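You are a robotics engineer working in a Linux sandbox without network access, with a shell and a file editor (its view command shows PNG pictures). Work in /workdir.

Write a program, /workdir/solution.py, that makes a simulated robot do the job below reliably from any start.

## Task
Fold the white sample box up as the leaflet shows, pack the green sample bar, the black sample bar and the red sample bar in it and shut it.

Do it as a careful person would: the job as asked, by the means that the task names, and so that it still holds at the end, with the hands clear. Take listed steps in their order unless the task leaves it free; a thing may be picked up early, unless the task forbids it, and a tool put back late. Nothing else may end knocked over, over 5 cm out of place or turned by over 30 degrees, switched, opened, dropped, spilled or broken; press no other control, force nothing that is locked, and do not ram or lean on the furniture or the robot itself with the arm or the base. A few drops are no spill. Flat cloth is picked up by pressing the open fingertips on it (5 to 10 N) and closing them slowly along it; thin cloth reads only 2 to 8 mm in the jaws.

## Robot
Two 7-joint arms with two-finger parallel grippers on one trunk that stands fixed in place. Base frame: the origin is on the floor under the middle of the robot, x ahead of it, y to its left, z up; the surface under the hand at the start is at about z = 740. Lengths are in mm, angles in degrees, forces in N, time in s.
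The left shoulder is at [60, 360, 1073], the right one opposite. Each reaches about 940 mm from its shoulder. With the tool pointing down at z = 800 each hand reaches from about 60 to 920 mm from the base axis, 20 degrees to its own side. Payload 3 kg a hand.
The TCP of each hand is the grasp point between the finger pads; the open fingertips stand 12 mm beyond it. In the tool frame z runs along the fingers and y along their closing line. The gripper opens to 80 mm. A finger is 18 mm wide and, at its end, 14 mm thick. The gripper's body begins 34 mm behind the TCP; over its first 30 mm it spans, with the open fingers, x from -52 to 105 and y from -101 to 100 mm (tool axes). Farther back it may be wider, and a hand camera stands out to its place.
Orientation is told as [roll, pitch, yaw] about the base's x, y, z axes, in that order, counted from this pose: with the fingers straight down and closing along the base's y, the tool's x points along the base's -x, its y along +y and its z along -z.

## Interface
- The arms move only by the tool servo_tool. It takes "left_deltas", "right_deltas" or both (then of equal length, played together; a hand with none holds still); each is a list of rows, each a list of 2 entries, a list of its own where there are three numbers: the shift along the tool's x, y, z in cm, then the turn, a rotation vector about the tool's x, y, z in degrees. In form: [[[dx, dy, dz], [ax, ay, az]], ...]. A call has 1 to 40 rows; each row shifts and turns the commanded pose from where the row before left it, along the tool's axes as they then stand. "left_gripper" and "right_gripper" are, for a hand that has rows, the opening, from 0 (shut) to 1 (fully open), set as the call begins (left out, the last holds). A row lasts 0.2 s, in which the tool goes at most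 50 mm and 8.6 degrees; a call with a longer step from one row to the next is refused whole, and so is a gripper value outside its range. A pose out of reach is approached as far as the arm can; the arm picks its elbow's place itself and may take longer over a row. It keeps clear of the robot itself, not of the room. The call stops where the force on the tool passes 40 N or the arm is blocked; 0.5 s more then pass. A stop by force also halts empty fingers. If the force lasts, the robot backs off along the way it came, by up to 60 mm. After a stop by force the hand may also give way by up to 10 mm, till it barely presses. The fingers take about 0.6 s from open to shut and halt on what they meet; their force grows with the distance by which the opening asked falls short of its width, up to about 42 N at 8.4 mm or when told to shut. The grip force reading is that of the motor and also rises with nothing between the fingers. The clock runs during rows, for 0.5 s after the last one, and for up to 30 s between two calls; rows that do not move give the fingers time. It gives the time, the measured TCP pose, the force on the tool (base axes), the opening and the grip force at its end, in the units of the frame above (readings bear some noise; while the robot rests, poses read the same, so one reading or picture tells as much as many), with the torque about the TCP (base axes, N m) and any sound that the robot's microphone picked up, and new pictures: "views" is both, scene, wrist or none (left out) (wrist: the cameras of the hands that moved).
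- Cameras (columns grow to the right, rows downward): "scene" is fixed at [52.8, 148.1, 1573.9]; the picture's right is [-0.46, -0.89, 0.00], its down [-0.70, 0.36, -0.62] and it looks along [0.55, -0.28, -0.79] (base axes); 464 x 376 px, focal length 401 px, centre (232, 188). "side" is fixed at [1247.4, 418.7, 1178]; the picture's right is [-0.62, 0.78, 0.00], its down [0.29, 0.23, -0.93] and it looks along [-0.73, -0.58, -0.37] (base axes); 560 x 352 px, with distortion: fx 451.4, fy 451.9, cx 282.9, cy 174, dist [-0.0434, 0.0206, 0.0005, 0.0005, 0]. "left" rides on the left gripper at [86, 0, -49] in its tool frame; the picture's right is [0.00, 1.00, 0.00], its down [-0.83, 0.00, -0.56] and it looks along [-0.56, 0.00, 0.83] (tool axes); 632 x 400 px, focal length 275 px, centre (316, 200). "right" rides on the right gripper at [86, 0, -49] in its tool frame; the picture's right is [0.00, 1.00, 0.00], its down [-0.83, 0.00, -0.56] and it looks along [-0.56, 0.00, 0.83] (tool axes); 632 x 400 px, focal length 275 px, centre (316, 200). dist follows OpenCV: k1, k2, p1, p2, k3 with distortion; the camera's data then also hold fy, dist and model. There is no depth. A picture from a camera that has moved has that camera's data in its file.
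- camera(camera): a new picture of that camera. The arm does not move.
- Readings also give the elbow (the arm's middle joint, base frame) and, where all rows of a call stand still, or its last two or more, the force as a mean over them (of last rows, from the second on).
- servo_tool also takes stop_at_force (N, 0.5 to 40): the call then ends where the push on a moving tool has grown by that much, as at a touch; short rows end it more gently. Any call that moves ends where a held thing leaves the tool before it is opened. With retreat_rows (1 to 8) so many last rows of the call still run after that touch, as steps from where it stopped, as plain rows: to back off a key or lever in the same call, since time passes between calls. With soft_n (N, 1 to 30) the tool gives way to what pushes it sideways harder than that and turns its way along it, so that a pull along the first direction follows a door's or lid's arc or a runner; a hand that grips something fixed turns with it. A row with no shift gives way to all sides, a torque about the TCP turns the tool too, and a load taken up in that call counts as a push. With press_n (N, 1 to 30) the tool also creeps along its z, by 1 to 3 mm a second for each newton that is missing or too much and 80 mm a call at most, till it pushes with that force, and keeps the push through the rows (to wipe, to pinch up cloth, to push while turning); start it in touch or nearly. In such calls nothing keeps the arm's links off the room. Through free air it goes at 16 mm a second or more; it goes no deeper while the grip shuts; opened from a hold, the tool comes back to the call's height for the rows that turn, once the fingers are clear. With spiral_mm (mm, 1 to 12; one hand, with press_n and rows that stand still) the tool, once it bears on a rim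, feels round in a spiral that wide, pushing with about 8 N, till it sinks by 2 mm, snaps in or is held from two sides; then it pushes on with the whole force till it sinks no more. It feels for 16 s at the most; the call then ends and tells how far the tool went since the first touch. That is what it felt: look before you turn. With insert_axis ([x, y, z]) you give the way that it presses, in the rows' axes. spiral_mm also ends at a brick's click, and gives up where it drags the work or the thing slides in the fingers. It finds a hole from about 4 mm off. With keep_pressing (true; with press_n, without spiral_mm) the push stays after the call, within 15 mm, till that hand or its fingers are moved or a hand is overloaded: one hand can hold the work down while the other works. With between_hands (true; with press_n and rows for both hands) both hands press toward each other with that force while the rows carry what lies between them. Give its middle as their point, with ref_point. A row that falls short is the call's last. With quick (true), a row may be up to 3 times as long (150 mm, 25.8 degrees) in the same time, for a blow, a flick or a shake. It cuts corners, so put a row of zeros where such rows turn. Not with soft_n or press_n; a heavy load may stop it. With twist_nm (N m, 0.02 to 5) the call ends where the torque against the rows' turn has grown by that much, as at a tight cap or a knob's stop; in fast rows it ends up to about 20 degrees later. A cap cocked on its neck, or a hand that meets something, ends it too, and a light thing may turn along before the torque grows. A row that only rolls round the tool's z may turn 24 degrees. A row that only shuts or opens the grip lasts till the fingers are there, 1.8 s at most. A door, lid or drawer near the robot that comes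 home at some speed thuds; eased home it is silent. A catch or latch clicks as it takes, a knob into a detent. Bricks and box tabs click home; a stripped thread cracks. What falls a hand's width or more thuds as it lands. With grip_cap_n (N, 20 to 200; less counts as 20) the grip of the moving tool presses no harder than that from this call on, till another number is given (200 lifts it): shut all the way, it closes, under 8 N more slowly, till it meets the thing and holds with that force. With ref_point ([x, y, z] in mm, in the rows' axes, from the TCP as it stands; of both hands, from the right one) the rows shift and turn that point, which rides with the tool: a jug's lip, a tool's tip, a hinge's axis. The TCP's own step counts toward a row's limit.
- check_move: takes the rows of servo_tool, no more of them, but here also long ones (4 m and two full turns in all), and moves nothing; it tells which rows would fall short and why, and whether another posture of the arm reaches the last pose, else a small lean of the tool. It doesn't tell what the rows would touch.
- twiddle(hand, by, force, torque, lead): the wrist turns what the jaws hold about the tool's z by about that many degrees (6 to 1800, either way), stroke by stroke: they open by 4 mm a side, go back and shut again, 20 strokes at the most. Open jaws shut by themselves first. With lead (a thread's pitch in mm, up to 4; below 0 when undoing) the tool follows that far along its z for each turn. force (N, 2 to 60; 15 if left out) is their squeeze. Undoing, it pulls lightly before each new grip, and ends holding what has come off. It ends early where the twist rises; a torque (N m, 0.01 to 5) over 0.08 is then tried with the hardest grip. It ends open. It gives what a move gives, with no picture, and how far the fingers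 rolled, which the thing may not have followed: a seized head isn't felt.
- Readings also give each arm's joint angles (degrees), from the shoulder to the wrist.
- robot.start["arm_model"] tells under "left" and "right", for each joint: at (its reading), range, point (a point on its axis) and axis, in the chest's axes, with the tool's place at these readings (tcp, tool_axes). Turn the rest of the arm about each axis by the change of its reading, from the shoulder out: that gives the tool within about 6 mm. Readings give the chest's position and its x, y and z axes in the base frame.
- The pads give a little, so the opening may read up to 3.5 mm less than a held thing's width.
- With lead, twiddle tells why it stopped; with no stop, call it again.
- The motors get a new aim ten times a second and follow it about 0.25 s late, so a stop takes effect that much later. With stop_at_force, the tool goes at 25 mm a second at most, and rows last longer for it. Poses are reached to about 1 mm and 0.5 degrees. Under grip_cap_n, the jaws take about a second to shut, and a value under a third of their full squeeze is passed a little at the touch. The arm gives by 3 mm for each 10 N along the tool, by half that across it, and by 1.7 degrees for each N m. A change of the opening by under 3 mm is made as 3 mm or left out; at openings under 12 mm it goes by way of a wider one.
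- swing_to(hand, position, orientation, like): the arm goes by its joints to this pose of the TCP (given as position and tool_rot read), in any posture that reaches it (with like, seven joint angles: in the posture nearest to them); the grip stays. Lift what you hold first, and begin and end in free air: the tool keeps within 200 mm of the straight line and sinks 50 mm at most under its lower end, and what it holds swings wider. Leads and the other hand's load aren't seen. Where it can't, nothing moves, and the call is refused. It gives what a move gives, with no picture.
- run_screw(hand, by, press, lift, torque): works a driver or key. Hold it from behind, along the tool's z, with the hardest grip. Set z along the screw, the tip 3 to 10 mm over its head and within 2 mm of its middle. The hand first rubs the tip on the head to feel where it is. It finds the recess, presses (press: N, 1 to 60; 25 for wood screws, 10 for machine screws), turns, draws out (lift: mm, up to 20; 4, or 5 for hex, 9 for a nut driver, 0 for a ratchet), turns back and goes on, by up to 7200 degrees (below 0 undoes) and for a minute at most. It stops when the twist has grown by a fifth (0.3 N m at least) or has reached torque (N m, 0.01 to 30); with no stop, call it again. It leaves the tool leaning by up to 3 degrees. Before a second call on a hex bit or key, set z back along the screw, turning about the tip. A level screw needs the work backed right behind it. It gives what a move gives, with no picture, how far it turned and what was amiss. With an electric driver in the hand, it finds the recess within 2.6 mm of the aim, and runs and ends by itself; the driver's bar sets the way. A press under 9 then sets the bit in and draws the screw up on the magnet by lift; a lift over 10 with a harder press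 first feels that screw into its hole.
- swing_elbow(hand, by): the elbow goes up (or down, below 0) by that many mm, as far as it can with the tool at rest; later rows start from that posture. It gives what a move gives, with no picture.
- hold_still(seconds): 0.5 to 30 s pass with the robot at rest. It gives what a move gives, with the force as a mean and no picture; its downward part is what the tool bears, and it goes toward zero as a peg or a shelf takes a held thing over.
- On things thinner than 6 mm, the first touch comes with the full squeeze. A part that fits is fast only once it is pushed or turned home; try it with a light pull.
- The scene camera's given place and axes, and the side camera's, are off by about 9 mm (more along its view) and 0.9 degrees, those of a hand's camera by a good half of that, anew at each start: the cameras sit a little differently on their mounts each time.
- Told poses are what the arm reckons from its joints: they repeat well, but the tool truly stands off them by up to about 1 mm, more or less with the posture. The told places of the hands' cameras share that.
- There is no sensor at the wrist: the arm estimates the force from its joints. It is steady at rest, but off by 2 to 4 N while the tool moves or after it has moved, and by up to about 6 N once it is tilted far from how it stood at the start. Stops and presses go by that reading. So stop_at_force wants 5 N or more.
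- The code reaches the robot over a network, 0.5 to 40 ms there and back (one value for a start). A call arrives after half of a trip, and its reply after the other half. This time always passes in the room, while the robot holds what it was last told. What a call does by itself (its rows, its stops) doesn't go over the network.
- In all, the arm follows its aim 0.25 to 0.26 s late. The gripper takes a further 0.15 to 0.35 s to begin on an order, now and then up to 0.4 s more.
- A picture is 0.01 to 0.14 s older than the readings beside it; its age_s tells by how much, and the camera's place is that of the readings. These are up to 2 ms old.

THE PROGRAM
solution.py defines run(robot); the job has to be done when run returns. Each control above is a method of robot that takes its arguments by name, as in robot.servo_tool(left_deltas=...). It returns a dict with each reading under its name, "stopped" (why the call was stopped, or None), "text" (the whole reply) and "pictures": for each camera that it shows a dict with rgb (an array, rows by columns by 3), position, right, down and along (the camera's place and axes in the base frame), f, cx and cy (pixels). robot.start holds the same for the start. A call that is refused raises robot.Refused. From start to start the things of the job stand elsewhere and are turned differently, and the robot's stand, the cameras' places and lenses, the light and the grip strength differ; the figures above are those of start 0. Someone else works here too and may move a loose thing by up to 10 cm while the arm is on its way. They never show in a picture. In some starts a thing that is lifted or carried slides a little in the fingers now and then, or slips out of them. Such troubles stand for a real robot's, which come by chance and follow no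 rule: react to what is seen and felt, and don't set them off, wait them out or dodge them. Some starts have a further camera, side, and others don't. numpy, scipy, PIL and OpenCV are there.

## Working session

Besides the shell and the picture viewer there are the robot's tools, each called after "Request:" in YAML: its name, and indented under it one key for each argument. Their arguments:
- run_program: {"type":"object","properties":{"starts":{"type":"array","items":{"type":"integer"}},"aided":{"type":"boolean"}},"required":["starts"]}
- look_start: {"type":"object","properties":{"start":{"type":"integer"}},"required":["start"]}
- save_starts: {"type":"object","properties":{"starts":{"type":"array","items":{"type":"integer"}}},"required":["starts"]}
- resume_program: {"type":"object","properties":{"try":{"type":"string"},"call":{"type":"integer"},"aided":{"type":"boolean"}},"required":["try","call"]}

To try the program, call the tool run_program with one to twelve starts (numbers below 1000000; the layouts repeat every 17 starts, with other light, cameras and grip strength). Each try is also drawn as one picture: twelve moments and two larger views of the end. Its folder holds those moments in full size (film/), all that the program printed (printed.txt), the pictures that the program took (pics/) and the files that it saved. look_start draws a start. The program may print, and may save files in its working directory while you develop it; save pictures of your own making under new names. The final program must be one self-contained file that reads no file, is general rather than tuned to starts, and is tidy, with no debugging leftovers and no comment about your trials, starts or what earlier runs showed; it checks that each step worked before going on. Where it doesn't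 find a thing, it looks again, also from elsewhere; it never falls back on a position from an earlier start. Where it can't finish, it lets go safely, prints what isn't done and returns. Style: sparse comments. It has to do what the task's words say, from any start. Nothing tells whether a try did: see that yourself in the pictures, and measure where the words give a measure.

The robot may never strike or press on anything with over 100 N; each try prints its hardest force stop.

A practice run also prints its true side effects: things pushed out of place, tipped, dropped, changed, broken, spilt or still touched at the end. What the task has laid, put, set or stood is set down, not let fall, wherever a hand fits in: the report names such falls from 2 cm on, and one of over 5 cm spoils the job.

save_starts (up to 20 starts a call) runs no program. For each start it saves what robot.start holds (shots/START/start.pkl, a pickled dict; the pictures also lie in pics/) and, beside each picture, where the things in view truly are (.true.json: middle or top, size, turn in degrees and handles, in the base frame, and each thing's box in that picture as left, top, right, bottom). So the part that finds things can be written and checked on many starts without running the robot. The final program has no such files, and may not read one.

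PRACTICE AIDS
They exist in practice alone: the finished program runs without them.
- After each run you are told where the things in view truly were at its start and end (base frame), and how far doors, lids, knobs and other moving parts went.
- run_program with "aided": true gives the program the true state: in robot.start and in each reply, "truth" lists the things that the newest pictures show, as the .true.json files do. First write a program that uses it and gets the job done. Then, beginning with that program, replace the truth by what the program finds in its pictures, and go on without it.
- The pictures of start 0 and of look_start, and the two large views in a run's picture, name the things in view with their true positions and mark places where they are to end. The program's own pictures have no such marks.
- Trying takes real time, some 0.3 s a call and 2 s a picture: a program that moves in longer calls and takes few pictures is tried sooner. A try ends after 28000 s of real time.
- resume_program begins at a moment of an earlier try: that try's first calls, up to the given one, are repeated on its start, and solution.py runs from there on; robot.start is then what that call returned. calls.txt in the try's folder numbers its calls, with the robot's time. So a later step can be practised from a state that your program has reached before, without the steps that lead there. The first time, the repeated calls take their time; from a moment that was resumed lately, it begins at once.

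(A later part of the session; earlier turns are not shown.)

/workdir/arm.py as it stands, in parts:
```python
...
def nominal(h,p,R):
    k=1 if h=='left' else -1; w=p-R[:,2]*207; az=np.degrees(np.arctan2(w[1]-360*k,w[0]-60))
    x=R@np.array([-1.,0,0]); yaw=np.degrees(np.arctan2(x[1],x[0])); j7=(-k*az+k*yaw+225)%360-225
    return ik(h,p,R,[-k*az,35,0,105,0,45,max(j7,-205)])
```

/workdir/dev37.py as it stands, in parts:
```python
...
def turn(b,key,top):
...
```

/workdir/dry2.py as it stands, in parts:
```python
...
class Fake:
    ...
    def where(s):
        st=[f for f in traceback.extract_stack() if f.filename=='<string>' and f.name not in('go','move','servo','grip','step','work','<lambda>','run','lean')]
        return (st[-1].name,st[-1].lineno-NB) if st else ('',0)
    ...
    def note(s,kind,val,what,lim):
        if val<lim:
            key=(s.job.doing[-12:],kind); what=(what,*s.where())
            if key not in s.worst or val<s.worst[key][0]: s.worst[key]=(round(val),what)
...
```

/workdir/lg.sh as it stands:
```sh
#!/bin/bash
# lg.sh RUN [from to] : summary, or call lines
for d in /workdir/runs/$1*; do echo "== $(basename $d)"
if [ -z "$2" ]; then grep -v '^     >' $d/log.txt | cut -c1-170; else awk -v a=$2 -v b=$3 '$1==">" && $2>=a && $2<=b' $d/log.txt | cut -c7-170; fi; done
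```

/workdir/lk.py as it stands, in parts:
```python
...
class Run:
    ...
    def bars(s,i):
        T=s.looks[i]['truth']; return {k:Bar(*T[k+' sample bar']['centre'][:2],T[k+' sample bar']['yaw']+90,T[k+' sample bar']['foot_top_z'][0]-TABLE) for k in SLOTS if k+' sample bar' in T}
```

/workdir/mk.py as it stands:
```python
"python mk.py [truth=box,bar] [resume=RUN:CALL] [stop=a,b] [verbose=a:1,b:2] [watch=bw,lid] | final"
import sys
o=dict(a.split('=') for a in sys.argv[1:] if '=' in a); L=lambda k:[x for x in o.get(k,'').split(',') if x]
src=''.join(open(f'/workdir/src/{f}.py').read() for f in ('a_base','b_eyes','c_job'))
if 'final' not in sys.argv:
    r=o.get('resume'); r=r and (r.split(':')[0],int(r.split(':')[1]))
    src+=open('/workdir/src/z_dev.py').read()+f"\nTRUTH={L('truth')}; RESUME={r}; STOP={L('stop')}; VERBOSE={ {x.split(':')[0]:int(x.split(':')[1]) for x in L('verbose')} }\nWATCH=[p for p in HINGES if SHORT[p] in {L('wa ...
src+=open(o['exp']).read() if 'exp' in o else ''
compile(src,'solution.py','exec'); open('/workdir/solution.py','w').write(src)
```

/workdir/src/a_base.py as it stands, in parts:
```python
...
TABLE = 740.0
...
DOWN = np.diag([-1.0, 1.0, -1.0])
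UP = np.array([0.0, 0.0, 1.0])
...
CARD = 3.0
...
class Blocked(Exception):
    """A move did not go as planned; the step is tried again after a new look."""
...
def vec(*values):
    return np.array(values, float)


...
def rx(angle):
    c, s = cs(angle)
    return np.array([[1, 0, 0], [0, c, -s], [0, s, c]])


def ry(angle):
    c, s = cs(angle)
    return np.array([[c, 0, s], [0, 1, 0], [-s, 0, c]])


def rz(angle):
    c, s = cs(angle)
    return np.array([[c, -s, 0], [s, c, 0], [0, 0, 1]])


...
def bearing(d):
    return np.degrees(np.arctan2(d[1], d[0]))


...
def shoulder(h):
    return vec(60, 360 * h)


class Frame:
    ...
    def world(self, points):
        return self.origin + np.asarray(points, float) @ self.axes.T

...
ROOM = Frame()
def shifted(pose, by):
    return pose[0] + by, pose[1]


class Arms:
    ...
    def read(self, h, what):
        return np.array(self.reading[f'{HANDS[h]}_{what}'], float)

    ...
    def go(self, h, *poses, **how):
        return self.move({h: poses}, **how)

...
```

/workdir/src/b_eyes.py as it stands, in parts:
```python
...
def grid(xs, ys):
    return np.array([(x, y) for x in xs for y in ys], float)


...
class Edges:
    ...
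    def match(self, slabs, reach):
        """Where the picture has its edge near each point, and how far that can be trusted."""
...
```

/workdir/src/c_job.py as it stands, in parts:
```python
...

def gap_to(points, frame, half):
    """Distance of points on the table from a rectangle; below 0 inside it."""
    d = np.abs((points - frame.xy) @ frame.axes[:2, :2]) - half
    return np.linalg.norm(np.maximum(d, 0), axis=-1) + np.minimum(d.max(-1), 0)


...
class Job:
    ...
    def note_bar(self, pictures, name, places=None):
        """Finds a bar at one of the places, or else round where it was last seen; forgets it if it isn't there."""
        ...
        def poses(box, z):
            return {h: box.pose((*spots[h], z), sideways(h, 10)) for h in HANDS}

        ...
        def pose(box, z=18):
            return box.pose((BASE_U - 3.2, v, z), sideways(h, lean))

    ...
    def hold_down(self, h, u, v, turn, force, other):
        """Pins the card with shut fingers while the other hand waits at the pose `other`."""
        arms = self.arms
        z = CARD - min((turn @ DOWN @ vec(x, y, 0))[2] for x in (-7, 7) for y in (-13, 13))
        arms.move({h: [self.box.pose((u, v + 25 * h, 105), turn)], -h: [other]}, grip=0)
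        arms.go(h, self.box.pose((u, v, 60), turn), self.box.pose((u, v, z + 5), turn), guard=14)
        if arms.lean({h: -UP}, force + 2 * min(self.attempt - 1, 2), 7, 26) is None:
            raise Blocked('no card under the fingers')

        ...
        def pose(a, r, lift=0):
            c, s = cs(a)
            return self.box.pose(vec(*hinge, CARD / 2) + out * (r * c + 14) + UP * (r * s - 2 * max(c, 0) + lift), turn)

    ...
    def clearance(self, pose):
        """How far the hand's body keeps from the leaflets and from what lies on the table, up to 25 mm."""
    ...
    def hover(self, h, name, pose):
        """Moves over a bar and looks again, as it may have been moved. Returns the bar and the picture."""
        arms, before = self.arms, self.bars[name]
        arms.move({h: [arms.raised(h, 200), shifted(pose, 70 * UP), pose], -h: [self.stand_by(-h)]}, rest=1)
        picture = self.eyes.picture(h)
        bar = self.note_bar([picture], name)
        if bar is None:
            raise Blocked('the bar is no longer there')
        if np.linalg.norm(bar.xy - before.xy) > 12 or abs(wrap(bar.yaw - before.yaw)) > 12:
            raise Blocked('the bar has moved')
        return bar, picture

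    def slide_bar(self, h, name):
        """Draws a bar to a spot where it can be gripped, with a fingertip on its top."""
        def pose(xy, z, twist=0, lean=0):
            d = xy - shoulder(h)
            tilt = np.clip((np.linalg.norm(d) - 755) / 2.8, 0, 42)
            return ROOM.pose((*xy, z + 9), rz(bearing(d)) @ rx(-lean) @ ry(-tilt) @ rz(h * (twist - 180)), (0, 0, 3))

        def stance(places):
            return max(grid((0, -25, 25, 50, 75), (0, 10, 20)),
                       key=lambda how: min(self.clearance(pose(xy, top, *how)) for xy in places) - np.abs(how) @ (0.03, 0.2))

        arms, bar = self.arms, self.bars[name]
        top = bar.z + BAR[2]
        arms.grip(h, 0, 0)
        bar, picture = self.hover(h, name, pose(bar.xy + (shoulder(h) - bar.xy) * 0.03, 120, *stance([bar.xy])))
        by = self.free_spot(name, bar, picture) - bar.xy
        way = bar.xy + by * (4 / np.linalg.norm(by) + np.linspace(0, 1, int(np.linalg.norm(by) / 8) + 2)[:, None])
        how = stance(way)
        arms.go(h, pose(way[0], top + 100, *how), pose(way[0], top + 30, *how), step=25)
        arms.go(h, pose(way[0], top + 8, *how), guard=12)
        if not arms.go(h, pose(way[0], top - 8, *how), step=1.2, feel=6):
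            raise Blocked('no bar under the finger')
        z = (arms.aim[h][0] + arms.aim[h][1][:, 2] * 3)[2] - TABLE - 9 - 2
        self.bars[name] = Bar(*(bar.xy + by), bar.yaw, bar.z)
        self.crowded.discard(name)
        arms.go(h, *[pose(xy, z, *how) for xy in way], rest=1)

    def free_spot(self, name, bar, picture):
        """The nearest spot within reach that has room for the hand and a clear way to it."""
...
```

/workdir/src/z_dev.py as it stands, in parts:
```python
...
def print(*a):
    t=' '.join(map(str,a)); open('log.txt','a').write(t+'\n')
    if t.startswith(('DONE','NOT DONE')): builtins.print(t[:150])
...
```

```bash
cd /workdir && ./lg.sh 064_start15 131 156; ./lg.sh 064_start15 275 372 | grep -v "camera" | awk 'NR%1==0' | cut -c1-120 | sed -n 1,90p
```

```text
== 064_start15
 131 hold_down L[187. 23. 94.] F[ 1. -1. 0.] g0 R[-42. -5. 7.] F[ 1. -1. 5.] g0
 132 hold_down L[187. 23. 94.] F[ 1. -1. -0.] g0 R[-42. -5. 6.] F[ 0. -2. 12.] g0
 133 hold_down L[187. 23. 94.] F[ 1. -1. -0.] g0 R[-42. -5. 6.] F[-1. -4. 20.] g0
 134 lift_edge L[186. 23. 44.] F[ 0. -0. 0.] g0 R[-42. -4. 6.] F[-1. -3. 19.] g0
 135 lift_edge L[187. 24. 4.] F[0. 0. 0.] g0 R[-42. -4. 6.] F[-1. -3. 20.] g0
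 136 lift_edge L[186. 23. 0.] F[-2. 0. 3.] g0 R[-42. -4. 6.] F[-0. -3. 19.] g0
 137 lift_edge L[187. 23. 0.] F[1. 1. 0.] g0 R[-42. -4. 6.] F[-0. -3. 19.] g0
 138 lift_edge L[181. 24. 0.] F[5. 1. 4.] g0 R[-42. -4. 6.] F[-0. -3. 19.] g0
 139 lift_edge L[180. 24. 0.] F[10. 1. 2.] g0 R[-42. -4. 6.] F[-1. -3. 19.] g0
 140 lift_edge L[180. 24. 0.] F[12. 1. 2.] g0 R[-43. -4. 6.] F[-1. -2. 19.] g0
 141 lift_edge L[179. 25. 0.] F[13. 0. 2.] g0 R[-43. -4. 6.] F[-1. -3. 19.] g0
 144 lift_front L[177. 25. 1.] F[1. 0. 0.] g0 R[-44. -4. 8.] F[ 0. -1. 7.] g4
 145 let_go L[178. 26. 51.] F[-2. 2. -1.] g0 R[-44. -3. 8.] F[-2. -1. 3.] g0
 146 let_go L[178. 25. 105.] F[-0. -1. -1.] g0 R[-44. -3. 8.] F[-3. -1. 4.] g0
 147 let_go L[178. 25. 105.] F[ 0. -0. -1.] g0 R[-61. -8. 52.] F[ 1. -1. 0.] g0
 148 let_go L[178. 26. 105.] F[ 0. -0. -1.] g0 R[-61. -8. 103.] F[-0. -0. 0.] g0
 149 view L[-51. 136. 279.] F[-0. -2. 0.] g0 R[ -49. -135. 278.] F[-1. -1. 1.] g0
 152 view L[ 48. 135. 381.] F[1. 1. 0.] g0 R[ 53. -135. 380.] F[ 0. -1. 0.] g0
 155 hold_down L[187. 24. 94.] F[-0. 1. 0.] g0 R[-42. -28. 106.] F[-1. -2. 1.] g0
 156 hold_down L[187. 24. 95.] F[-0. 1. 1.] g0 R[-43. -3. 13.] F[-1. -2. 1.] g0
== 064_start15
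 275 hold_down L[-206. 148. 96.] F[ 1. -1. 0.] g0 R[-167. -42. 6.] F[-5. -3. 13.] g0
 276 hold_down L[-206. 148. 96.] F[ 1. -1. 0.] g0 R[-167. -42. 6.] F[-7. -4. 21.] g0
 277 lift_edge L[-207. 148. 45.] F[ 0. 1. -0.] g0 R[-167. -42. 6.] F[-8. -4. 22.] g0
 278 lift_edge L[-207. 148. 5.] F[-1. 1. -0.] g0 R[-167. -42. 6.] F[-8. -4. 22.] g0
 279 lift_edge L[-207. 148. 1.] F[-1. 1. 4.] g0 R[-166. -42. 6.] F[-7. -4. 21.] g0
 280 lift_edge L[-207. 148. 2.] F[-0. -0. 2.] g0 R[-166. -42. 6.] F[-7. -4. 21.] g0
 281 lift_edge L[-207. 141. 2.] F[-0. -0. 1.] g0 R[-166. -42. 6.] F[-7. -4. 21.] g0
 282 lift_edge L[-206. 140. 2.] F[1. 3. 1.] g0 R[-166. -42. 6.] F[-7. -4. 21.] g0
 283 lift_edge L[-206. 139. 2.] F[0. 9. 2.] g0 R[-166. -43. 6.] F[-6. -5. 21.] g0
 284 lift_edge L[-207. 138. 2.] F[-0. 11. 3.] g0 R[-166. -43. 6.] F[-5. -6. 22.] g0
 285 lift_edge L[-207. 138. 2.] F[-1. 12. 3.] g0 R[-166. -43. 6.] F[-5. -6. 21.] g0
 286 fold_over L[-206. 103. 28.] F[-2. 2. 0.] g0 R[-165. -44. 6.] F[-3. -7. 21.] g0
 287 fold_over L[-206. 148. 97.] F[-1. -1. -0.] g0 R[-165. -44. 6.] F[-2. -7. 19.] g0
 288 view L[-50. 135. 281.] F[-1. -1. -0.] g0 R[ -50. -134. 281.] F[ 0. -1. 1.] g0
 291 view L[ 50. 136. 380.] F[-0. 0. -0.] g0 R[ 50. -135. 380.] F[ 1. -1. 1.] g0
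 294 hold_down L[-204. 148. 99.] F[ 1. -1. 1.] g0 R[-167. -66. 105.] F[ 1. -1. -2.] g0
 295 hold_down L[-205. 148. 99.] F[ 1. -1. 1.] g0 R[-167. -40. 13.] F[-1. 0. 0.] g0
 296 hold_down L[-205. 148. 99.] F[ 1. -1. 1.] g0 R[-167. -40. 8.] F[-1. -0. 3.] g0
 297 hold_down L[-205. 148. 99.] F[ 1. -1. 1.] g0 R[-167. -40. 7.] F[-3. -0. 6.] g0
 298 hold_down L[-205. 148. 99.] F[ 1. -1. 0.] g0 R[-167. -40. 6.] F[-6. -2. 17.] g0
 299 hold_down L[-205. 148. 99.] F[ 1. -1. 0.] g0 R[-167. -40. 6.] F[-8. -3. 23.] g0
 300 lift_edge L[-205. 148. 49.] F[-1. -1. 1.] g0 R[-167. -40. 6.] F[-9. -3. 24.] g0
 301 lift_edge L[-205. 148. 9.] F[1. 0. 1.] g0 R[-167. -40. 6.] F[-8. -3. 23.] g0
 302 lift_edge L[-204. 148. 3.] F[2. 0. 0.] g0 R[-167. -40. 6.] F[-8. -3. 23.] g0
 303 lift_edge L[-205. 148. 4.] F[ 0. -0. 1.] g0 R[-167. -40. 6.] F[-8. -3. 23.] g0
 304 lift_edge L[-205. 141. 3.] F[0. 0. 1.] g0 R[-167. -40. 6.] F[-8. -3. 23.] g0
 305 lift_edge L[-205. 139. 4.] F[-1. 4. 1.] g0 R[-167. -40. 6.] F[-8. -3. 23.] g0
 306 lift_edge L[-205. 138. 3.] F[-1. 10. 1.] g0 R[-167. -40. 6.] F[-8. -4. 23.] g0
 307 lift_edge L[-205. 137. 3.] F[-1. 13. 2.] g0 R[-166. -40. 6.] F[-7. -4. 23.] g0
 308 fold_over L[-204. 101. 28.] F[3. 5. 6.] g0 R[-166. -41. 6.] F[-7. -4. 23.] g0
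 309 fold_over L[-205. 147. 97.] F[ 2. -0. 2.] g0 R[-166. -41. 6.] F[-5. -6. 22.] g0
 310 view L[-47. 136. 281.] F[-1. -1. 1.] g0 R[ -53. -134. 280.] F[1. 0. 0.] g0
 313 hold_down L[-167. 68. 104.] F[-1. 0. -0.] g0 R[-206. -147. 96.] F[-0. 1. 0.] g0
 314 hold_down L[-167. 42. 12.] F[1. 0. 2.] g0 R[-205. -147. 96.] F[-0. 0. -0.] g0
 315 hold_down L[-167. 42. 7.] F[-1. 2. 8.] g0 R[-205. -147. 96.] F[-0. 0. -0.] g0
 316 hold_down L[-167. 42. 6.] F[-4. 3. 15.] g0 R[-205. -147. 96.] F[-0. 0. -0.] g0
 317 hold_down L[-167. 42. 6.] F[-7. 5. 24.] g0 R[-206. -147. 96.] F[-0. 0. -0.] g0
 318 lift_edge L[-167. 42. 6.] F[-7. 4. 24.] g0 R[-206. -147. 45.] F[-0. 1. 1.] g0
 319 lift_edge L[-167. 42. 6.] F[-7. 5. 24.] g0 R[-207. -147. 6.] F[ 1. -1. -0.] g0
 320 lift_edge L[-166. 42. 6.] F[-6. 5. 24.] g0 R[-206. -147. 0.] F[-1. 1. 1.] g0
 321 lift_edge L[-166. 42. 6.] F[-6. 5. 24.] g0 R[-206. -147. 1.] F[-0. 1. 0.] g0
 322 lift_edge L[-166. 42. 6.] F[-6. 5. 24.] g0 R[-206. -140. 1.] F[-0. -2. -1.] g0
 323 lift_edge L[-166. 42. 6.] F[-6. 5. 24.] g0 R[-206. -140. 1.] F[ 0. -9. 0.] g0
 324 lift_edge L[-166. 42. 6.] F[-6. 6. 24.] g0 R[-206. -139. 1.] F[ -1. -12. 1.] g0
 325 fold_over L[-165. 43. 6.] F[-6. 5. 24.] g0 R[-205. -103. 29.] F[ 1. -5. 6.] g0
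 326 fold_over L[-165. 43. 6.] F[-5. 6. 24.] g0 R[-206. -150. 100.] F[-2. 0. -1.] g0
 327 view L[-46. 136. 280.] F[ 1. -1. 0.] g0 R[ -53. -133. 281.] F[ 0. -0. -0.] g0
 330 pinch_front L[73. -0. 58.] F[-1. -1. 2.] g34 R[ -53. -133. 281.] F[-0. -0. 0.] g0
 331 pinch_front L[72. -1. 18.] F[ 2. -1. 0.] g34 R[ -53. -133. 281.] F[-0. 0. 0.] g0
 332 pinch_front L[72. -1. 18.] F[ 1. -1. -0.] g10 R[ -53. -133. 281.] F[-0. -0. 0.] g0
 333 slide_box L[37. -3. 18.] F[2. 0. 1.] g10 R[ -53. -132. 281.] F[-0. 0. 0.] g0
 334 unpinch L[73. -1. 18.] F[2. 0. 1.] g34 R[ -16. -132. 281.] F[-0. 0. 0.] g0
 335 unpinch L[ 73. 0. 109.] F[-0. -0. -0.] g34 R[ -16. -133. 281.] F[ 0. -1. -1.] g0
 336 view L[-50. 134. 280.] F[1. 1. 1.] g34 R[ -49. -135. 280.] F[0. 1. 1.] g0
 339 raise_back L[-228. 149. 141.] F[-1. -0. 2.] g0 R[ -50. -134. 280.] F[-0. 1. 0.] g0
 340 pinch_front L[-228. 149. 141.] F[ 0. -1. 1.] g0 R[ 74. -56. 58.] F[ 1. 2. -2.] g34
 341 pinch_front L[-228. 149. 141.] F[ 1. -2. 1.] g0 R[ 73. -56. 18.] F[-1. 0. -1.] g34
 342 pinch_front L[-228. 149. 141.] F[ 0. -2. 1.] g0 R[ 73. -56. 18.] F[-0. 0. -1.] g10
 343 raise_back L[-228. 150. 10.] F[-0. -1. 1.] g0 R[ 73. -55. 18.] F[-2. 1. 2.] g10
 344 raise_back L[-79. 111. 147.] F[-3. -0. 1.] g0 R[ 73. -56. 19.] F[ 1. -1. 3.] g10
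 345 raise_back L[-53. 111. 145.] F[0. 0. 0.] g0 R[ 73. -56. 19.] F[ 1. -2. 4.] g10
 346 raise_back L[-53. 111. 145.] F[0. 0. 1.] g0 R[ 73. -56. 19.] F[ 1. -2. 4.] g10
 347 raise_back L[-200. 156. 215.] F[-1. 1. 1.] g0 R[ 72. -55. 18.] F[-1. 2. 0.] g10
 348 unpinch L[-199. 155. 214.] F[-1. 1. 2.] g0 R[ 73. -56. 18.] F[-1. 2. -0.] g34
 349 unpinch L[-200. 155. 214.] F[0. 1. 3.] g0 R[ 73. -55. 109.] F[ 1. 1. -1.] g34
 350 view L[-50. 136. 280.] F[ 1. -1. -0.] g0 R[ -50. -135. 280.] F[-1. -0. 0.] g34
 353 view L[ 50. 135. 379.] F[ 1. -1. -1.] g0 R[ 50. -135. 381.] F[-1. -1. -3.] g34
 356 raise_back L[-215. 148. 185.] F[ 1. -2. 2.] g0 R[ 50. -134. 380.] F[-1. 0. 0.] g34
 357 pinch_front L[-215. 148. 185.] F[ 1. -2. 2.] g0 R[ 73. -55. 58.] F[-0. 0. 0.] g34
 358 pinch_front L[-214. 148. 185.] F[ 1. -2. 2.] g0 R[ 73. -56. 18.] F[ 2. -0. 1.] g34
 359 pinch_front L[-214. 148. 185.] F[ 2. -2. 2.] g0 R[ 73. -56. 18.] F[1. 1. 0.] g10
 360 raise_back L[-214. 148. 55.] F[ 1. -1. 2.] g0 R[ 73. -56. 18.] F[-0. 1. -1.] g10
 361 raise_back L[-51. 109. 145.] F[-1. 1. 1.] g0 R[ 73. -56. 19.] F[ 1. -1. -0.] g10
 362 raise_back L[-51. 109. 145.] F[-1. 1. 1.] g0 R[ 73. -56. 19.] F[ 1. -1. -1.] g10
 363 raise_back L[-199. 155. 213.] F[ 1. -3. -0.] g0 R[ 73. -56. 18.] F[-0. 1. -1.] g10
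 364 unpinch L[-199. 154. 213.] F[ 1. -3. 0.] g0 R[ 73. -56. 18.] F[-0. 1. -1.] g34
 365 unpinch L[-199. 154. 213.] F[ 1. -3. 0.] g0 R[ 73. -56. 109.] F[ 2. 1. -2.] g34
 366 view L[-50. 135. 280.] F[1. 0. 1.] g0 R[ -50. -135. 280.] F[ 1. 1. -1.] g34
 369 view L[114. 13. 379.] F[ 1. 0. -1.] g0 R[ 117. -287. 380.] F[-0. -1. -2.] g34
 372 view L[-50. 135. 280.] F[ 1. -0. 1.] g0 R[ -50. -135. 280.] F[ 0. -2. -0.] g34
```

```bash
cd /workdir && cat > j6.py <<'E'
import sys,glob,re,collections
for d in sorted(sum([glob.glob(f'runs/{r}_*') for r in sys.argv[1:]],[])):
    J={e[0]:e for e in map(eval,open(d+'/joints.txt'))}
    out=collections.OrderedDict(); pend=[]
    for l in open(d+'/log.txt'):
        m=re.match(r'\s+> (\d+) (\w+) L\[(.*?)\] F\[(.*?)\] g\d+ R\[(.*?)\] F\[(.*?)\]',l)
        if m:
            n=int(m[1])
            for k,(p,f) in enumerate(((m[3],m[4]),(m[5],m[6]))):
                p=[float(x) for x in p.split()]; f=[float(x) for x in f.split()]
                if n in J and p[2]<60 and max(map(abs,f))>7 and abs(J[n][2][k][5])<15: pend.append(('LR'[k],round(J[n][2][k][5]),tuple(int(x) for x in p[:2])))
        m=re.match(r'\d+ \d+s (.*?) \d+ \((.*?)\)',l)
        if m and pend:
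            for h in 'LR':
                q=[x for x in pend if x[0]==h]
                if q: b=min(q,key=lambda x:abs(x[1])); out[len(out)]=f'{m[1][-8:]}:{h}{b[1]}@{b[2][0]},{b[2][1]}'
            pend=[]; y=m[2]
    print(d[5:],y,' | '.join(out.values()))
E
python j6.py 063 064; sed -n 1,60p arm.py; cat dry2.py | head -70
```

```text
063_start0 580,-5,-4 p a side:L2@-217,102 | p a side:R4@-116,-4 | p a side:R8@-34,-42 | p a side:L8@-36,40 | n an ear:R-2@-201,-20 | n an ear:L-2@-198,21 | ont wall:R4@-42,-4 | the flap:L5@-308,16 | p a wing:L4@-206,140 | p a wing:R4@-205,-140
063_start10 586,0,-3 p a side:R4@-163,126 | p a side:R5@-124,23 | p a side:R12@-33,-42 | p a side:L9@-35,43 | n an ear:R-2@-200,-20 | n an ear:L-2@-200,20 | ont wall:R-1@-40,-4 | the flap:L1@-263,16 | p a wing:L4@-205,138 | p a wing:L6@-206,137 | p a wing:R5@-204,-140
063_start11 577,55,-0 p a side:L-1@-249,43 | p a side:R7@-122,2 | p a side:R11@-34,-41 | p a side:L8@-36,41 | n an ear:R2@-201,-21 | n an ear:L-5@-200,19 | ont wall:L13@75,23 | ont wall:R4@-43,-4 | the flap:L1@-309,15 | the flap:R3@-169,-43 | the flap:R4@-170,-42 | p a wing:L0@-204,139 | p a wing:R8@-206,-140
063_start14 583,-52,-3 p a side:R1@-179,89 | p a side:L8@-116,20 | p a side:R8@-35,-41 | p a side:L11@-36,40 | n an ear:R-6@-201,-21 | n an ear:L1@-200,20 | ont wall:R5@-42,-4 | the flap:L10@-309,15 | p a wing:L7@-205,139 | p a wing:R2@-206,-139
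063_start4 419,-97,3 p a side:R-1@-131,198 | p a side:R0@-125,21 | p a side:R10@-34,-41 | p a side:L13@-35,40 | n an ear:L10@-116,21 | n an ear:R-5@-200,-19 | n an ear:R-4@-199,-20 | n an ear:L5@-201,22 | ont wall:R10@-41,-4 | ont wall:R-11@-164,-21 | ont wall:R-10@-165,-19 | ont wall:R-10@-166,-20 | ont wall:R-11@-166,-21 | ont wall:R-13@-166,-21
063_start5 583,3,-1 p a side:R11@-36,-40 | p a side:L9@-35,42 | n an ear:R-2@-201,-20 | n an ear:L-2@-199,19 | ont wall:R1@-42,-5 | the flap:L2@-263,15 | p a wing:L4@-205,139 | p a wing:L5@-205,137 | p a wing:R4@-205,-139
064_start1 577,-41,-0 p a side:L4@-229,154 | p a side:L5@-122,34 | p a side:R6@-34,-42 | p a side:L10@-35,42 | n an ear:R-5@-202,-20 | n an ear:L1@-200,20 | ont wall:R6@-43,-4 | the flap:L9@-319,16 | p a wing:L6@-206,139 | p a wing:R1@-204,-141
064_start11 575,57,0 p a side:R7@-124,2 | p a side:R11@-35,-42 | p a side:L8@-35,42 | n an ear:R2@-199,-21 | n an ear:L-6@-200,19 | ont wall:L14@76,24 | ont wall:R4@-42,-3 | the flap:R11@-310,-16 | p a wing:L1@-205,140 | p a wing:R8@-205,-139
064_start15 579,7,1 p a side:L1@-191,24 | p a side:R14@110,-5 | p a side:L2@-123,21 | p a side:R8@-34,-41 | p a side:L9@-35,42 | n an ear:R-2@-199,-20 | n an ear:L-3@-200,21 | ont wall:R6@-42,-5 | ont wall:R3@-43,-3 | the flap:L6@-309,18 | p a wing:L4@-206,139 | p a wing:L4@-205,138 | p a wing:R4@-206,-140
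064_start3 583,-102,-2 p a side:L2@-318,-33 | p a side:R12@31,-5 | p a side:L3@-210,9 | p a side:R14@30,-4 | p a side:R7@-35,-41 | p a side:L14@-35,42 | p a side:R14@35,-153 | n an ear:R-10@-202,-21 | n an ear:L6@-200,23 | ont wall:R12@-43,-4 | the flap:L15@-319,17 | p a wing:L12@-205,138 | p a wing:R-1@-206,-140
064_start4 581,-99,-2 p a side:R-1@-134,200 | p a side:R1@-124,39 | p a side:L10@-115,21 | p a side:R11@-36,-41 | p a side:L13@-33,41 | n an ear:R-2@-202,-20 | n an ear:L6@-201,22 | ont wall:R10@-40,-4 | the flap:L12@-262,15 | p a wing:L11@-204,138 | p a wing:R-1@-205,-140
064_start7 576,55,-0 p a side:L-1@-259,104 | p a side:R7@-115,-5 | p a side:R11@-35,-41 | p a side:L8@-34,40 | n an ear:R2@-199,-20 | n an ear:L-6@-200,20 | ont wall:L14@75,23 | ont wall:R4@-43,-4 | the flap:R6@-264,-16 | p a wing:L1@-206,140 | p a wing:R8@-205,-138
import numpy as np
from scipy.spatial.transform import Rotation as Rot
from scipy.optimize import least_squares
from tools import load
M=load(0)['arm_model']
def fk(h,q):
    m=M[h]; R=np.eye(3); t=np.zeros(3); P=[]
    for p,ax,at,a in zip(m['point'],m['axis'],m['at'],q):
        p=np.array(p,float); P.append(R@p+t)
        Q=Rot.from_rotvec(np.array(ax)/np.linalg.norm(ax)*(a-at),degrees=True).as_matrix()
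        t=t+R@(p-Q@p); R=R@Q
    return R@np.array(m['tcp'])+t+[0,0,1073],R@np.array(m['tool_axes']).T,np.array(P)+[0,0,1073]
def ik(h,p,R,q0=None,w=.02):
    lo,hi=np.array(M[h]['range']).T
    q0=np.array(M[h]['at'],float) if q0 is None else np.array(q0,float)
    def f(q):
        a,B,_=fk(h,q); return np.r_[a-p,Rot.from_matrix(B.T@R).as_rotvec()*200,q[2]*w]
    s=least_squares(f,np.clip(q0,lo+1.1,hi-1.1),bounds=(lo+1,hi-1)); return s.x,np.linalg.norm(s.fun[:6])
def segd(a,b,c,d):
    t=np.linspace(0,1,25)[:,None]; A=a+(b-a)*t; B=c+(d-c)*t
    return np.linalg.norm(A[:,None]-B[None],axis=2).min()
def links(h,q):
    p,R,P=fk(h,q)
    return {'upper':(P[1],P[3]),'fore':(P[3],P[4]),'wrist':(P[4],p-R[:,2]*207),'l7':(p-R[:,2]*250,p-R[:,2]*110)}
def armarm(ql,qr):
    A,B=links('left',ql),links('right',qr)
    return sorted((round(segd(*A[i],*B[j])),i,j) for i in A for j in B)[:3]

def nominal(h,p,R):
    k=1 if h=='left' else -1; w=p-R[:,2]*207; az=np.degrees(np.arctan2(w[1]-360*k,w[0]-60))
    x=R@np.array([-1.,0,0]); yaw=np.degrees(np.arctan2(x[1],x[0])); j7=(-k*az+k*yaw+225)%360-225
    return ik(h,p,R,[-k*az,35,0,105,0,45,max(j7,-205)])
"kinematic dry run of src: python dry2.py starts margin"
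import sys,json,numpy as np,geo,arm,traceback
from tools import load,truth
from scipy.spatial.transform import Rotation as Rot
G={}; exec(''.join(open(f'src/{f}.py').read() for f in ('a_base','b_eyes','c_job')),G); globals().update({k:v for k,v in G.items() if k[0]!='_'})
MARGIN=int(sys.argv[2]) if len(sys.argv)>2 else 8
geo.pts.__defaults__=(14,)
KEY={'front':'fw','top':'wt','inner':'iw','back':'bw','lid':'lid','flap':'lf'}
for s_,n in ((1,'r'),(-1,'l')): KEY.update({('side',s_):n+'s',('wing',s_):n+'lw',('ear',s_,1):n+'fe',('ear',s_,-1):n+'be'})
class Fake:
    class Refused(Exception): pass
    def __init__(s,n):
        s.start=load(n); s.r=dict(s.start); s.T=truth(n); s.t=0; s.calls=0; s.g={1:80,-1:80}; s.worst={}
        s.p={h:(np.array(s.r[HANDS[h]+'_position']),Rot.from_euler('xyz',s.r[HANDS[h]+'_tool_rot'],degrees=True).as_matrix()@DOWN) for h in HANDS}
        l=s.T['sample box leaflet']; s.leaf=Frame(*l['centre'][:2],l['yaw']+180)
    def reply(s):
        s.calls+=1
        for h,(p,R) in s.p.items():
            s.r[HANDS[h]+'_position']=p; s.r[HANDS[h]+'_tool_rot']=Rot.from_matrix(R@DOWN).as_euler('xyz',degrees=True)
            f=s.where()[0]
            s.r[HANDS[h]+'_grip_width']=(s.g[h]>5)*s.g[h] or (40 if f=='carry_bar' else 9 if f in('pinch_front','seat_tabs') else 0)
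        s.r['text']=''; return dict(s.r)
    def where(s):
        st=[f for f in traceback.extract_stack() if f.filename=='<string>' and f.name not in('go','move','servo','grip','step','work','<lambda>','run','lean')]
        return (st[-1].name,st[-1].lineno-NB) if st else ('',0)
    def hold_still(s,seconds): s.t+=seconds; return s.reply()
    def servo_tool(s,**k):
        hs=[h for h in HANDS if HANDS[h]+'_deltas' in k]; n=len(k[HANDS[hs[0]]+'_deltas']); assert 1<=n<=40; s.t+=.5
        for h in hs:
            if HANDS[h]+'_gripper' in k: s.g[h]=80*k[HANDS[h]+'_gripper']; assert 0<=s.g[h]<=80
        for i in range(n):
            d=0
            for h in hs:
                a,b=map(np.array,k[HANDS[h]+'_deltas'][i]); p,R=s.p[h]; assert np.linalg.norm(a)<=5 and np.linalg.norm(b)<=8.6,(a,b,s.where())
                s.p[h]=p+R@a*10,R@about(b); d=max(d,np.linalg.norm(a)*10)
            s.t+=max(.2,d/25 if 'stop_at_force' in k else 0)
            if i%3==1 or i==n-1: s.check(hs,i%6==1 or i==n-1)
        return s.reply()
    def note(s,kind,val,what,lim):
        if val<lim:
            key=(s.job.doing[-12:],kind); what=(what,*s.where())
            if key not in s.worst or val<s.worst[key][0]: s.worst[key]=(round(val),what)
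    def check(s,hs,full):
        d=geo.handhand(s.p[1],s.g[1],s.p[-1],s.g[-1]); s.note('hh',*d,MARGIN)
        for h in hs:
            p,R=s.p[h]
            for k,P in geo.cloud(s.g[h]).items():
                Q=s.leaf.local(P@R.T+p); a=np.array([0,-169,265.])/314; w=Q-[0,96,0]; t=np.clip(w@a,0,314)
                d=np.linalg.norm(w-t[:,None]*a-np.c_[np.clip(w[:,0],-210,210),0*t,0*t],axis=1).min(); s.note('leaf',d,k,25)
            b=s.job.box
            if b is not None and p[2]<1000:
                c,e=geo.handcard(b.local(p),b.axes.T@R,s.g[h],{KEY[k]:v for k,v in s.job.angle.items()},-2000); s.note('card',*c,min(MARGIN,4)); s.job.doing.startswith('raising') or s.note('table',*e,MARGIN)
        if full:
            Q={}
            for h in HANDS:
                if h in hs or h not in s.Q: s.Q[h]=arm.nominal(HANDS[h],*s.p[h])
                Q[h],e=s.Q[h]; s.note('reach',-e,(h,Q[h].round().tolist()),-.5); s.note('j6',Q[h][5],h,-12); s.note('j4',Q[h][3],h,50)
            for a in arm.armarm(Q[1],Q[-1]): s.note('arm',a[0],a[1:],185 if 'fore' in a else 135)
    Q={}
NB=len((open('src/a_base.py').read()+open('src/b_eyes.py').read()).splitlines())
def lean(s,dirs,force,first,limit,enough=None):
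    if limit==22: s.clicks=2
    s.move({h:[shifted(s.aim[h],d*(5 if d[2] else min(first,5)))] for h,d in dirs.items()},rest=8); return first+7 if first>2 else 4
Arms.lean=lean; Arms.straighten=lambda s,h,p:None
mv=Arms.move
def move(s,*a,**k): mv(s,*a,**k); return bool(k.get('feel'))
Arms.move=move
for n in map(int,sys.argv[1].split(',')):
    r=Fake(n); job=r.job=Job(r); T=r.T; b=T['white sample box']; box0=Frame(*b['centre'][:2],b['yaw']-90)
    bars={k:Bar(*T[k+' sample bar']['centre'][:2],T[k+' sample bar']['yaw']+90) for k in SLOTS}
```

```bash
cd /workdir && cp -r src src_bak65 && python - <<'E'
import re
p='src/c_job.py'; s=open(p).read()
def rep(a,b):
    global s
    assert s.count(a)==1,(s.count(a),a); s=s.replace(a,b)
rep('''        picture = self.eyes.picture(h)
        bar = self.note_bar([picture], name)
        if bar is None:
            raise Blocked('the bar is no longer there')
''','''        picture = self.eyes.picture(h)
        if self.note_bar([picture], name) is None:
            self.bars[name] = before
            arms.go(h, shifted(pose, pose[1] @ vec(-25, 30, -70)), rest=1)
            picture = self.eyes.picture(h)
            if self.note_bar([picture], name) is None:
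                raise Blocked('the bar is no longer there')
        bar = self.bars[name]
''')
rep('''            return ROOM.pose((*xy, z + 9), rz(bearing(d)) @ rx(-lean) @ ry(-tilt) @ rz(h * (twist - 180)), (0, 0, 3))
''','''            turn = rz(bearing(d)) @ rx(-lean) @ ry(-tilt) @ rz(h * (twist - 180))
            return ROOM.pose((*xy, z + corner_drop(turn)), turn)
''')
rep('''        bar, picture = self.hover(h, name, pose(bar.xy + (shoulder(h) - bar.xy) * 0.03, 120, *stance([bar.xy])))
        by = self.free_spot(name, bar, picture) - bar.xy
        way = bar.xy + by * (4 / np.linalg.norm(by) + np.linspace(0, 1, int(np.linalg.norm(by) / 8) + 2)[:, None])
''','''        touch = pose(bar.xy, top, *stance([bar.xy]))
        bar, picture = self.hover(h, name, shifted(touch, touch[1] @ vec(-15, 0, -115)))
        by = self.free_spot(name, bar, picture) - bar.xy
        way = bar.xy + by * np.linspace(0, 1, int(np.linalg.norm(by) / 8) + 2)[:, None]
''')
rep('''        z = (arms.aim[h][0] + arms.aim[h][1][:, 2] * 3)[2] - TABLE - 9 - 2
''','''        z = arms.aim[h][0][2] - pose(way[0], 0, *how)[0][2] - 3
''')
rep('''        z = CARD - min((turn @ DOWN @ vec(x, y, 0))[2] for x in (-7, 7) for y in (-13, 13))
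''','''        z = CARD + corner_drop(turn)
''')
rep('''def gap_to(points''','''def corner_drop(turn):
    """How far the lowest corner of the shut fingertips lies under their middle."""
    return np.abs(turn[2, :2]) @ (8, 13)


def gap_to(points''')
open(p,'w').write(s)
E
python mk.py && python dry2.py 7,4,9,12 8 2>&1 | cut -c1-200 | tail -40
```

```text
  slide green [857.  57.] [767.  77.]
  slide black [883. -52.] [773. -92.]
  slide red [ 895. -209.] [ 775. -129.]
start 7 time 688 calls 263
   ('ng up a side', 'hh') (7, ('l7-body', 'fold_over', 300))
   ('e front wall', 'card') (1, ('body-wt', 'seat_tabs', 452))
   (' up the flap', 'arm') (117, (('fore', 'l7'), 'fold_flap', 332))
   (' the red bar', 'leaf') (3, ('body', 'hover', 596))
  slide green [834. -71.] [ 774. -101.]
  slide black [ 893. -207.] [ 813. -247.]
  slide red [ 830. -381.] [ 820. -351.]
start 4 time 693 calls 270
   ('ng up a side', 'hh') (7, ('l7-body', 'fold_over', 300))
   ('e front wall', 'j6') (-16, (-1, 'lift_front', 416))
   ('e front wall', 'card') (1, ('body-wt', 'seat_tabs', 452))
   (' up the flap', 'arm') (117, (('l7', 'fore'), 'fold_flap', 332))
  slide green [801.  40.] [751.  40.]
  slide black [830. -33.] [760. -63.]
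  slide red [ 820. -295.] [ 810. -255.]
start 9 time 694 calls 270
   ('ng up a side', 'arm') (178, (('fore', 'l7'), 'slide_box', 206))
   ('ng up a side', 'hh') (7, ('l7-body', 'fold_over', 300))
   ('e front wall', 'card') (1, ('body-wt', 'seat_tabs', 452))
   (' up the flap', 'arm') (121, (('l7', 'fore'), 'fold_flap', 332))
   (' the red bar', 'leaf') (21, ('block', 'slide_bar', 631))
  slide green [775.  -4.] [755. -54.]
  slide black [ 821. -178.] [ 801. -188.]
start 12 time 674 calls 263
   ('ng up a side', 'arm') (163, (('l7', 'fore'), 'drag', 227))
   ('ng up a side', 'leaf') (24, ('body', 'lift_edge', 282))
   ('ng up a side', 'hh') (7, ('l7-body', 'fold_over', 300))
   ('e front wall', 'j6') (-15, (-1, 'hold_down', 261))
   ('e front wall', 'card') (1, ('body-wt', 'seat_tabs', 452))
   (' up the flap', 'arm') (117, (('l7', 'fore'), 'fold_flap', 332))
   (' the red bar', 'leaf') (17, ('body', 'carry_bar', 687))
   ('ting the lid', 'leaf') (21, ('cam', 'lower_lid', 502))
```

```bash
cd /workdir && python - <<'E'
p='src/c_job.py'; s=open(p).read()
def rep(a,b):
    global s
    assert s.count(a)==1,(s.count(a),a); s=s.replace(a,b)
rep('''            arms.go(h, shifted(pose, pose[1] @ vec(-25, 30, -70)), rest=1)
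''','''            arms.go(h, max((shifted(pose, 60 * UP + y * pose[1][:, 1]) for y in (-40, 40)), key=self.clearance), rest=1)
''')
rep('''        def stance(places):
            return max(grid((0, -25, 25, 50, 75), (0, 10, 20)),
                       key=lambda how: min(self.clearance(pose(xy, top, *how)) for xy in places) - np.abs(how) @ (0.03, 0.2))
''','''        def drawn_back(*how):
            touch = pose(bar.xy, top, *how)
            return shifted(touch, touch[1] @ vec(-15, 0, -115))

        def stance(poses):
            return max(grid((0, -25, 25, 50, 75), (0, 10, 20)),
                       key=lambda how: min(map(self.clearance, poses(*how))) - np.abs(how) @ (0.03, 0.2))
''')
rep('''        touch = pose(bar.xy, top, *stance([bar.xy]))
        bar, picture = self.hover(h, name, shifted(touch, touch[1] @ vec(-15, 0, -115)))
''','''        bar, picture = self.hover(h, name, drawn_back(*stance(lambda *how: [drawn_back(*how)])))
''')
rep('''        how = stance(way)
''','''        how = stance(lambda *how: [pose(xy, top, *how) for xy in way])
''')
open(p,'w').write(s)
E
python mk.py && python dry2.py 0,1,2,3,4,5,6,7,8,9,10,11,12,13,14,15,16 8 2>&1 | grep -E "^start|leaf|bar'" | cut -c1-200 | tail -70; sed -n 70,120p dry2.py
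```

```text
start 0 time 692 calls 270
start 1 time 696 calls 270
   ('ting the lid', 'leaf') (23, ('cam', 'lower_lid', 502))
start 2 time 656 calls 256
start 3 time 657 calls 256
start 4 time 694 calls 270
start 5 time 676 calls 263
   (' the red bar', 'leaf') (24, ('cam', 'carry_bar', 698))
start 6 time 685 calls 263
   (' the red bar', 'leaf') (21, ('cam', 'carry_bar', 690))
start 7 time 688 calls 263
   (' the red bar', 'leaf') (5, ('block', 'slide_bar', 639))
start 8 time 694 calls 270
   (' the red bar', 'leaf') (23, ('body', 'carry_bar', 698))
start 9 time 695 calls 270
   (' the red bar', 'leaf') (21, ('block', 'slide_bar', 634))
start 10 time 694 calls 270
   ('he black bar', 'leaf') (20, ('cam', 'carry_bar', 692))
start 11 time 697 calls 270
start 12 time 674 calls 263
   ('ng up a side', 'leaf') (24, ('body', 'lift_edge', 282))
   (' the red bar', 'leaf') (17, ('body', 'carry_bar', 690))
   ('ting the lid', 'leaf') (21, ('cam', 'lower_lid', 502))
start 13 time 701 calls 270
   ('ng up a side', 'leaf') (22, ('cam', 'drag', 228))
   (' the red bar', 'leaf') (24, ('body', 'slide_bar', 639))
start 14 time 679 calls 263
start 15 time 694 calls 270
start 16 time 675 calls 263
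    bars={k:Bar(*T[k+' sample bar']['centre'][:2],T[k+' sample bar']['yaw']+90) for k in SLOTS}
    class Pic:
        wood=np.ones((4,4)); shows=lambda s,b:True; cover=lambda s,x:np.zeros((4,4),bool); project=lambda s,p:p[:,:2]; pick=lambda s,i,p:np.zeros(len(p))
    E=job.eyes; E.picture=lambda *a:Pic(); E.find_box=lambda *a:box0; E.calibrate=lambda *a:box0; E.table_edges=lambda p:map(int,json.load(open('edges.json'))[str(n)])
    E.read_box=lambda p,box,angle,*a:(box,dict(angle[0])); E.find_bar=lambda p,name,*a:bars[name]
    E.find_leaflets=lambda p:[Frame(*r.leaf.world((0,96.5,0))[:2],r.leaf.yaw)]
    def wrap_(name,after):
        f=getattr(job,name)
        def g(*a): out=f(*a); after(out,*a); return out
        setattr(job,name,g)
    at=lambda v:Bar(*job.box.world((-3,v,0))[:2],0,3)
    wrap_('carry_bar',lambda o,h,k:bars.update({k:at(SLOTS[k])})); wrap_('spread',lambda o,*a:bars.update(green=at(60),black=at(-60)))
    wrap_('free_spot',lambda o,k,bar,p:(bars.update({k:Bar(*o,bar.yaw)}),print('  slide',k,bar.xy.round(),o.round())))
    if len(sys.argv)>3: ff=job.fold_front; job.fold_front=lambda:(job.angle.update(zip(('front','top','inner'),map(int,sys.argv[3].split(',')))),ff())
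    job.doing='survey'; job.work()
    print('start',n,'time',round(r.t),'calls',r.calls)
    for k,v in r.worst.items():
        if k[1] in ('leaf','reach','arm','hh','j4') or 'front' in k[0]: print('  ',k,v)
```

```bash
cd /workdir && sed -n 632,646p src/c_job.py; sed -i 's/^    job.doing=.survey.; job.work()/    job.doing="survey"; job.work()/' dry2.py; python - <<'E'
import sys,re
sys.argv=['dry2.py','7','8']
src=open('/workdir/dry2.py').read()
src=src.replace("s.note('leaf',d,k,25)","s.note('leaf',d,k,25); d<20 and print(s.where(),k,round(d),p.round(),Rot.from_matrix(R@DOWN).as_euler('xyz',degrees=True).round(),round(s.job.clearance((p,R))),s.leaf.xy,s.leaf.yaw)")
exec(src)
E
```

```text
        arms.go(h, pose(way[0], top + 100, *how), pose(way[0], top + 30, *how), step=25)
        arms.go(h, pose(way[0], top + 8, *how), guard=12)
        if not arms.go(h, pose(way[0], top - 8, *how), step=1.2, feel=6):
            raise Blocked('no bar under the finger')
        z = arms.aim[h][0][2] - pose(way[0], 0, *how)[0][2] - 3
        self.bars[name] = Bar(*(bar.xy + by), bar.yaw, bar.z)
        self.crowded.discard(name)
        arms.go(h, *[pose(xy, z, *how) for xy in way], rest=1)

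    def free_spot(self, name, bar, picture):
        """The nearest spot within reach that has room for the hand and a clear way to it."""
        others = [other for key, other in self.bars.items() if key != name]
        inside = gap_to(bar.xy, self.box, (BASE_U, BASE_V)) < 0
        clutter = (1 - picture.wood) * ~picture.cover([bar.world(HALO)]) * (not inside)
        best, least = None, np.inf
rolling over the front wall: the double wall is not between the fingers
rolling over the front wall: the double wall is not between the fingers
rolling over the front wall: the double wall is not between the fingers
rolling over the front wall: the double wall is not between the fingers
rolling over the front wall: the double wall is not between the fingers
rolling over the front wall: the double wall is not between the fingersTraceback (most recent call last):
  File "<stdin>", line 5, in <module>
  File "<string>", line 84, in <module>
  File "<string>", line 888, in work
  File "<string>", line 908, in step
Stuck: it did not work after several tries
```

```bash
cd /workdir && sed "s/s.note('leaf',d,k,25)/s.note('leaf',d,k,25); d<20 and print(s.where(),k,round(d),p.round(),Rot.from_matrix(R@DOWN).as_euler('xyz',degrees=True).round(),round(s.job.clearance((p,R))),s.leaf.xy,s.leaf.yaw)/" dry2.py > dry3.py && python dry3.py 7 8 | cut -c1-160 | head -30; rm dry3.py
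```

```text
  slide green [857.  57.] [767.  77.]
  slide black [883. -52.] [773. -92.]
  slide red [ 895. -209.] [ 775. -129.]
('slide_bar', 633) block 11 [ 888. -210.  783.] [  16.   30. -141.] 14 [ 622. -346.] 7.0
('slide_bar', 633) l7 18 [ 888. -210.  783.] [  16.   30. -141.] 14 [ 622. -346.] 7.0
('slide_bar', 634) block 10 [ 888. -210.  781.] [  16.   30. -141.] 13 [ 622. -346.] 7.0
('slide_bar', 634) l7 17 [ 888. -210.  781.] [  16.   30. -141.] 13 [ 622. -346.] 7.0
('slide_bar', 634) block 9 [ 888. -210.  777.] [  16.   30. -141.] 11 [ 622. -346.] 7.0
('slide_bar', 634) l7 15 [ 888. -210.  777.] [  16.   30. -141.] 11 [ 622. -346.] 7.0
('slide_bar', 634) block 8 [ 888. -210.  774.] [  16.   30. -141.] 9 [ 622. -346.] 7.0
('slide_bar', 634) l7 13 [ 888. -210.  774.] [  16.   30. -141.] 9 [ 622. -346.] 7.0
('slide_bar', 634) block 7 [ 888. -210.  770.] [  16.   30. -141.] 8 [ 622. -346.] 7.0
('slide_bar', 634) l7 11 [ 888. -210.  770.] [  16.   30. -141.] 8 [ 622. -346.] 7.0
('slide_bar', 634) block 7 [ 888. -210.  767.] [  16.   30. -141.] 6 [ 622. -346.] 7.0
('slide_bar', 634) l7 10 [ 888. -210.  767.] [  16.   30. -141.] 6 [ 622. -346.] 7.0
('slide_bar', 639) block 5 [ 883. -206.  764.] [  14.   28. -141.] 10 [ 622. -346.] 7.0
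('slide_bar', 639) l7 13 [ 883. -206.  764.] [  14.   28. -141.] 10 [ 622. -346.] 7.0
('slide_bar', 639) block 12 [ 865. -193.  763.] [  11.   23. -141.] 7 [ 622. -346.] 7.0
start 7 time 688 calls 263
   ('ng up a side', 'hh') (7, ('l7-body', 'fold_over', 300))
   ('e front wall', 'card') (1, ('body-wt', 'seat_tabs', 452))
   (' up the flap', 'arm') (117, (('fore', 'l7'), 'fold_flap', 332))
   (' the red bar', 'leaf') (5, ('block', 'slide_bar', 639))
```

```bash
cd /workdir && sed -i 's/grid((0, -25, 25, 50, 75), (0, 10, 20))/grid((0, -25, 25, 50, 75), (0, 10, 20, 30))/' src/c_job.py && python dry2.py 7,9,13,4,12 8 2>&1 | grep -E "^start|leaf|bar'" | cut -c1-200; python mk.py
```

```text
start 7 time 688 calls 263
   (' the red bar', 'leaf') (5, ('block', 'slide_bar', 639))
start 9 time 695 calls 270
   (' the red bar', 'leaf') (21, ('block', 'slide_bar', 634))
start 13 time 701 calls 270
   ('ng up a side', 'leaf') (22, ('cam', 'drag', 228))
   (' the red bar', 'leaf') (24, ('body', 'slide_bar', 639))
start 4 time 694 calls 270
start 12 time 674 calls 263
   ('ng up a side', 'leaf') (24, ('body', 'lift_edge', 282))
   (' the red bar', 'leaf') (17, ('body', 'carry_bar', 690))
   ('ting the lid', 'leaf') (21, ('cam', 'lower_lid', 502))
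```

```bash
cd /workdir && cat > t10.py <<'E'
from vt import *
import arm
j=Job.__new__(Job); j.leaflets=[Frame(*Frame(622,-346,7).world((0,96.5,0))[:2],7)]
h=-1
def pose(xy, z, twist=0, lean=0,k=2.8):
    d = xy - shoulder(h)
    tilt = np.clip((np.linalg.norm(d) - 755) / k, 0, 42)
    turn = rz(bearing(d)) @ rx(-lean) @ ry(-tilt) @ rz(h * (twist - 180))
    return ROOM.pose((*xy, z + corner_drop(turn)), turn)
for lean in (0,10,20,30,40):
    print(lean,[(round(j.clearance(pose(vec(895,-209),18,t,lean))),round(arm.nominal('right',*pose(vec(895,-209),18,t,lean))[1])) for t in (-50,-25,0,25,50,75,90,110)])
E
python t10.py
```

```text
0 [(4, 0), (10, 0), (0, 0), (0, 0), (0, 0), (-3, 0), (-3, 0), (-2, 0)]
10 [(-4, 0), (6, 0), (0, 0), (0, 0), (0, 0), (-1, 0), (-5, 0), (-5, 0)]
20 [(-12, 0), (-8, 0), (6, 0), (3, 0), (0, 0), (0, 0), (-7, 0), (-12, 0)]
30 [(-21, 0), (-20, 0), (-10, 0), (3, 0), (0, 0), (0, 0), (-8, 0), (-18, 0)]
40 [(-31, 12), (-32, 0), (-26, 0), (-8, 0), (0, 0), (0, 0), (-9, 0), (-24, 0)]
```

```bash
cd /workdir && cat >> t10.py <<'E'
for k in (3.5,4.2):
  print(k)
  for lean in (0,10,20):
    print(lean,[(round(j.clearance(pose(vec(895,-209),18,t,lean,k))),round(arm.nominal('right',*pose(vec(895,-209),18,t,lean,k))[0][3])) for t in (-50,-25,0,25,50,75,90,110)])
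for xy in ((895,-209),(900,-100),(900,0),(930,-30),(960,-30)):
  d=np.linalg.norm(vec(*xy)-shoulder(-1)); print(round(d),[(k,round(arm.nominal('right',*pose(vec(*xy),18,0,0,k))[0][3]),round(arm.nominal('right',*pose(vec(*xy),18,0,0,k))[1])) for k in (2.8,3.5,4.2)])
E
python t10.py | tail -13
```

```text
3.5
0 [(11, 60), (15, 60), (7, 60), (0, 60), (0, 61), (0, 61), (0, 60), (0, 61)]
10 [(6, 58), (13, 59), (7, 59), (0, 59), (0, 59), (0, 59), (0, 59), (0, 59)]
20 [(-2, 55), (0, 57), (10, 57), (4, 57), (0, 56), (0, 57), (0, 57), (-2, 57)]
4.2
0 [(14, 53), (18, 55), (14, 54), (0, 55), (0, 55), (0, 55), (0, 55), (0, 55)]
10 [(13, 52), (18, 54), (15, 54), (4, 53), (0, 54), (0, 54), (0, 54), (0, 54)]
20 [(4, 48), (5, 51), (13, 51), (5, 51), (0, 51), (0, 51), (1, 51), (5, 51)]
849 [(2.8, 66, 0), (3.5, 60, 0), (4.2, 54, 0)]
879 [(2.8, 55, 0), (3.5, 50, 0), (4.2, 41, 0)]
914 [(2.8, 27, 12), (3.5, 27, 12), (4.2, 27, 16)]
930 [(2.8, 27, 28), (3.5, 27, 28), (4.2, 27, 28)]
959 [(2.8, 27, 55), (3.5, 27, 55), (4.2, 27, 55)]
```

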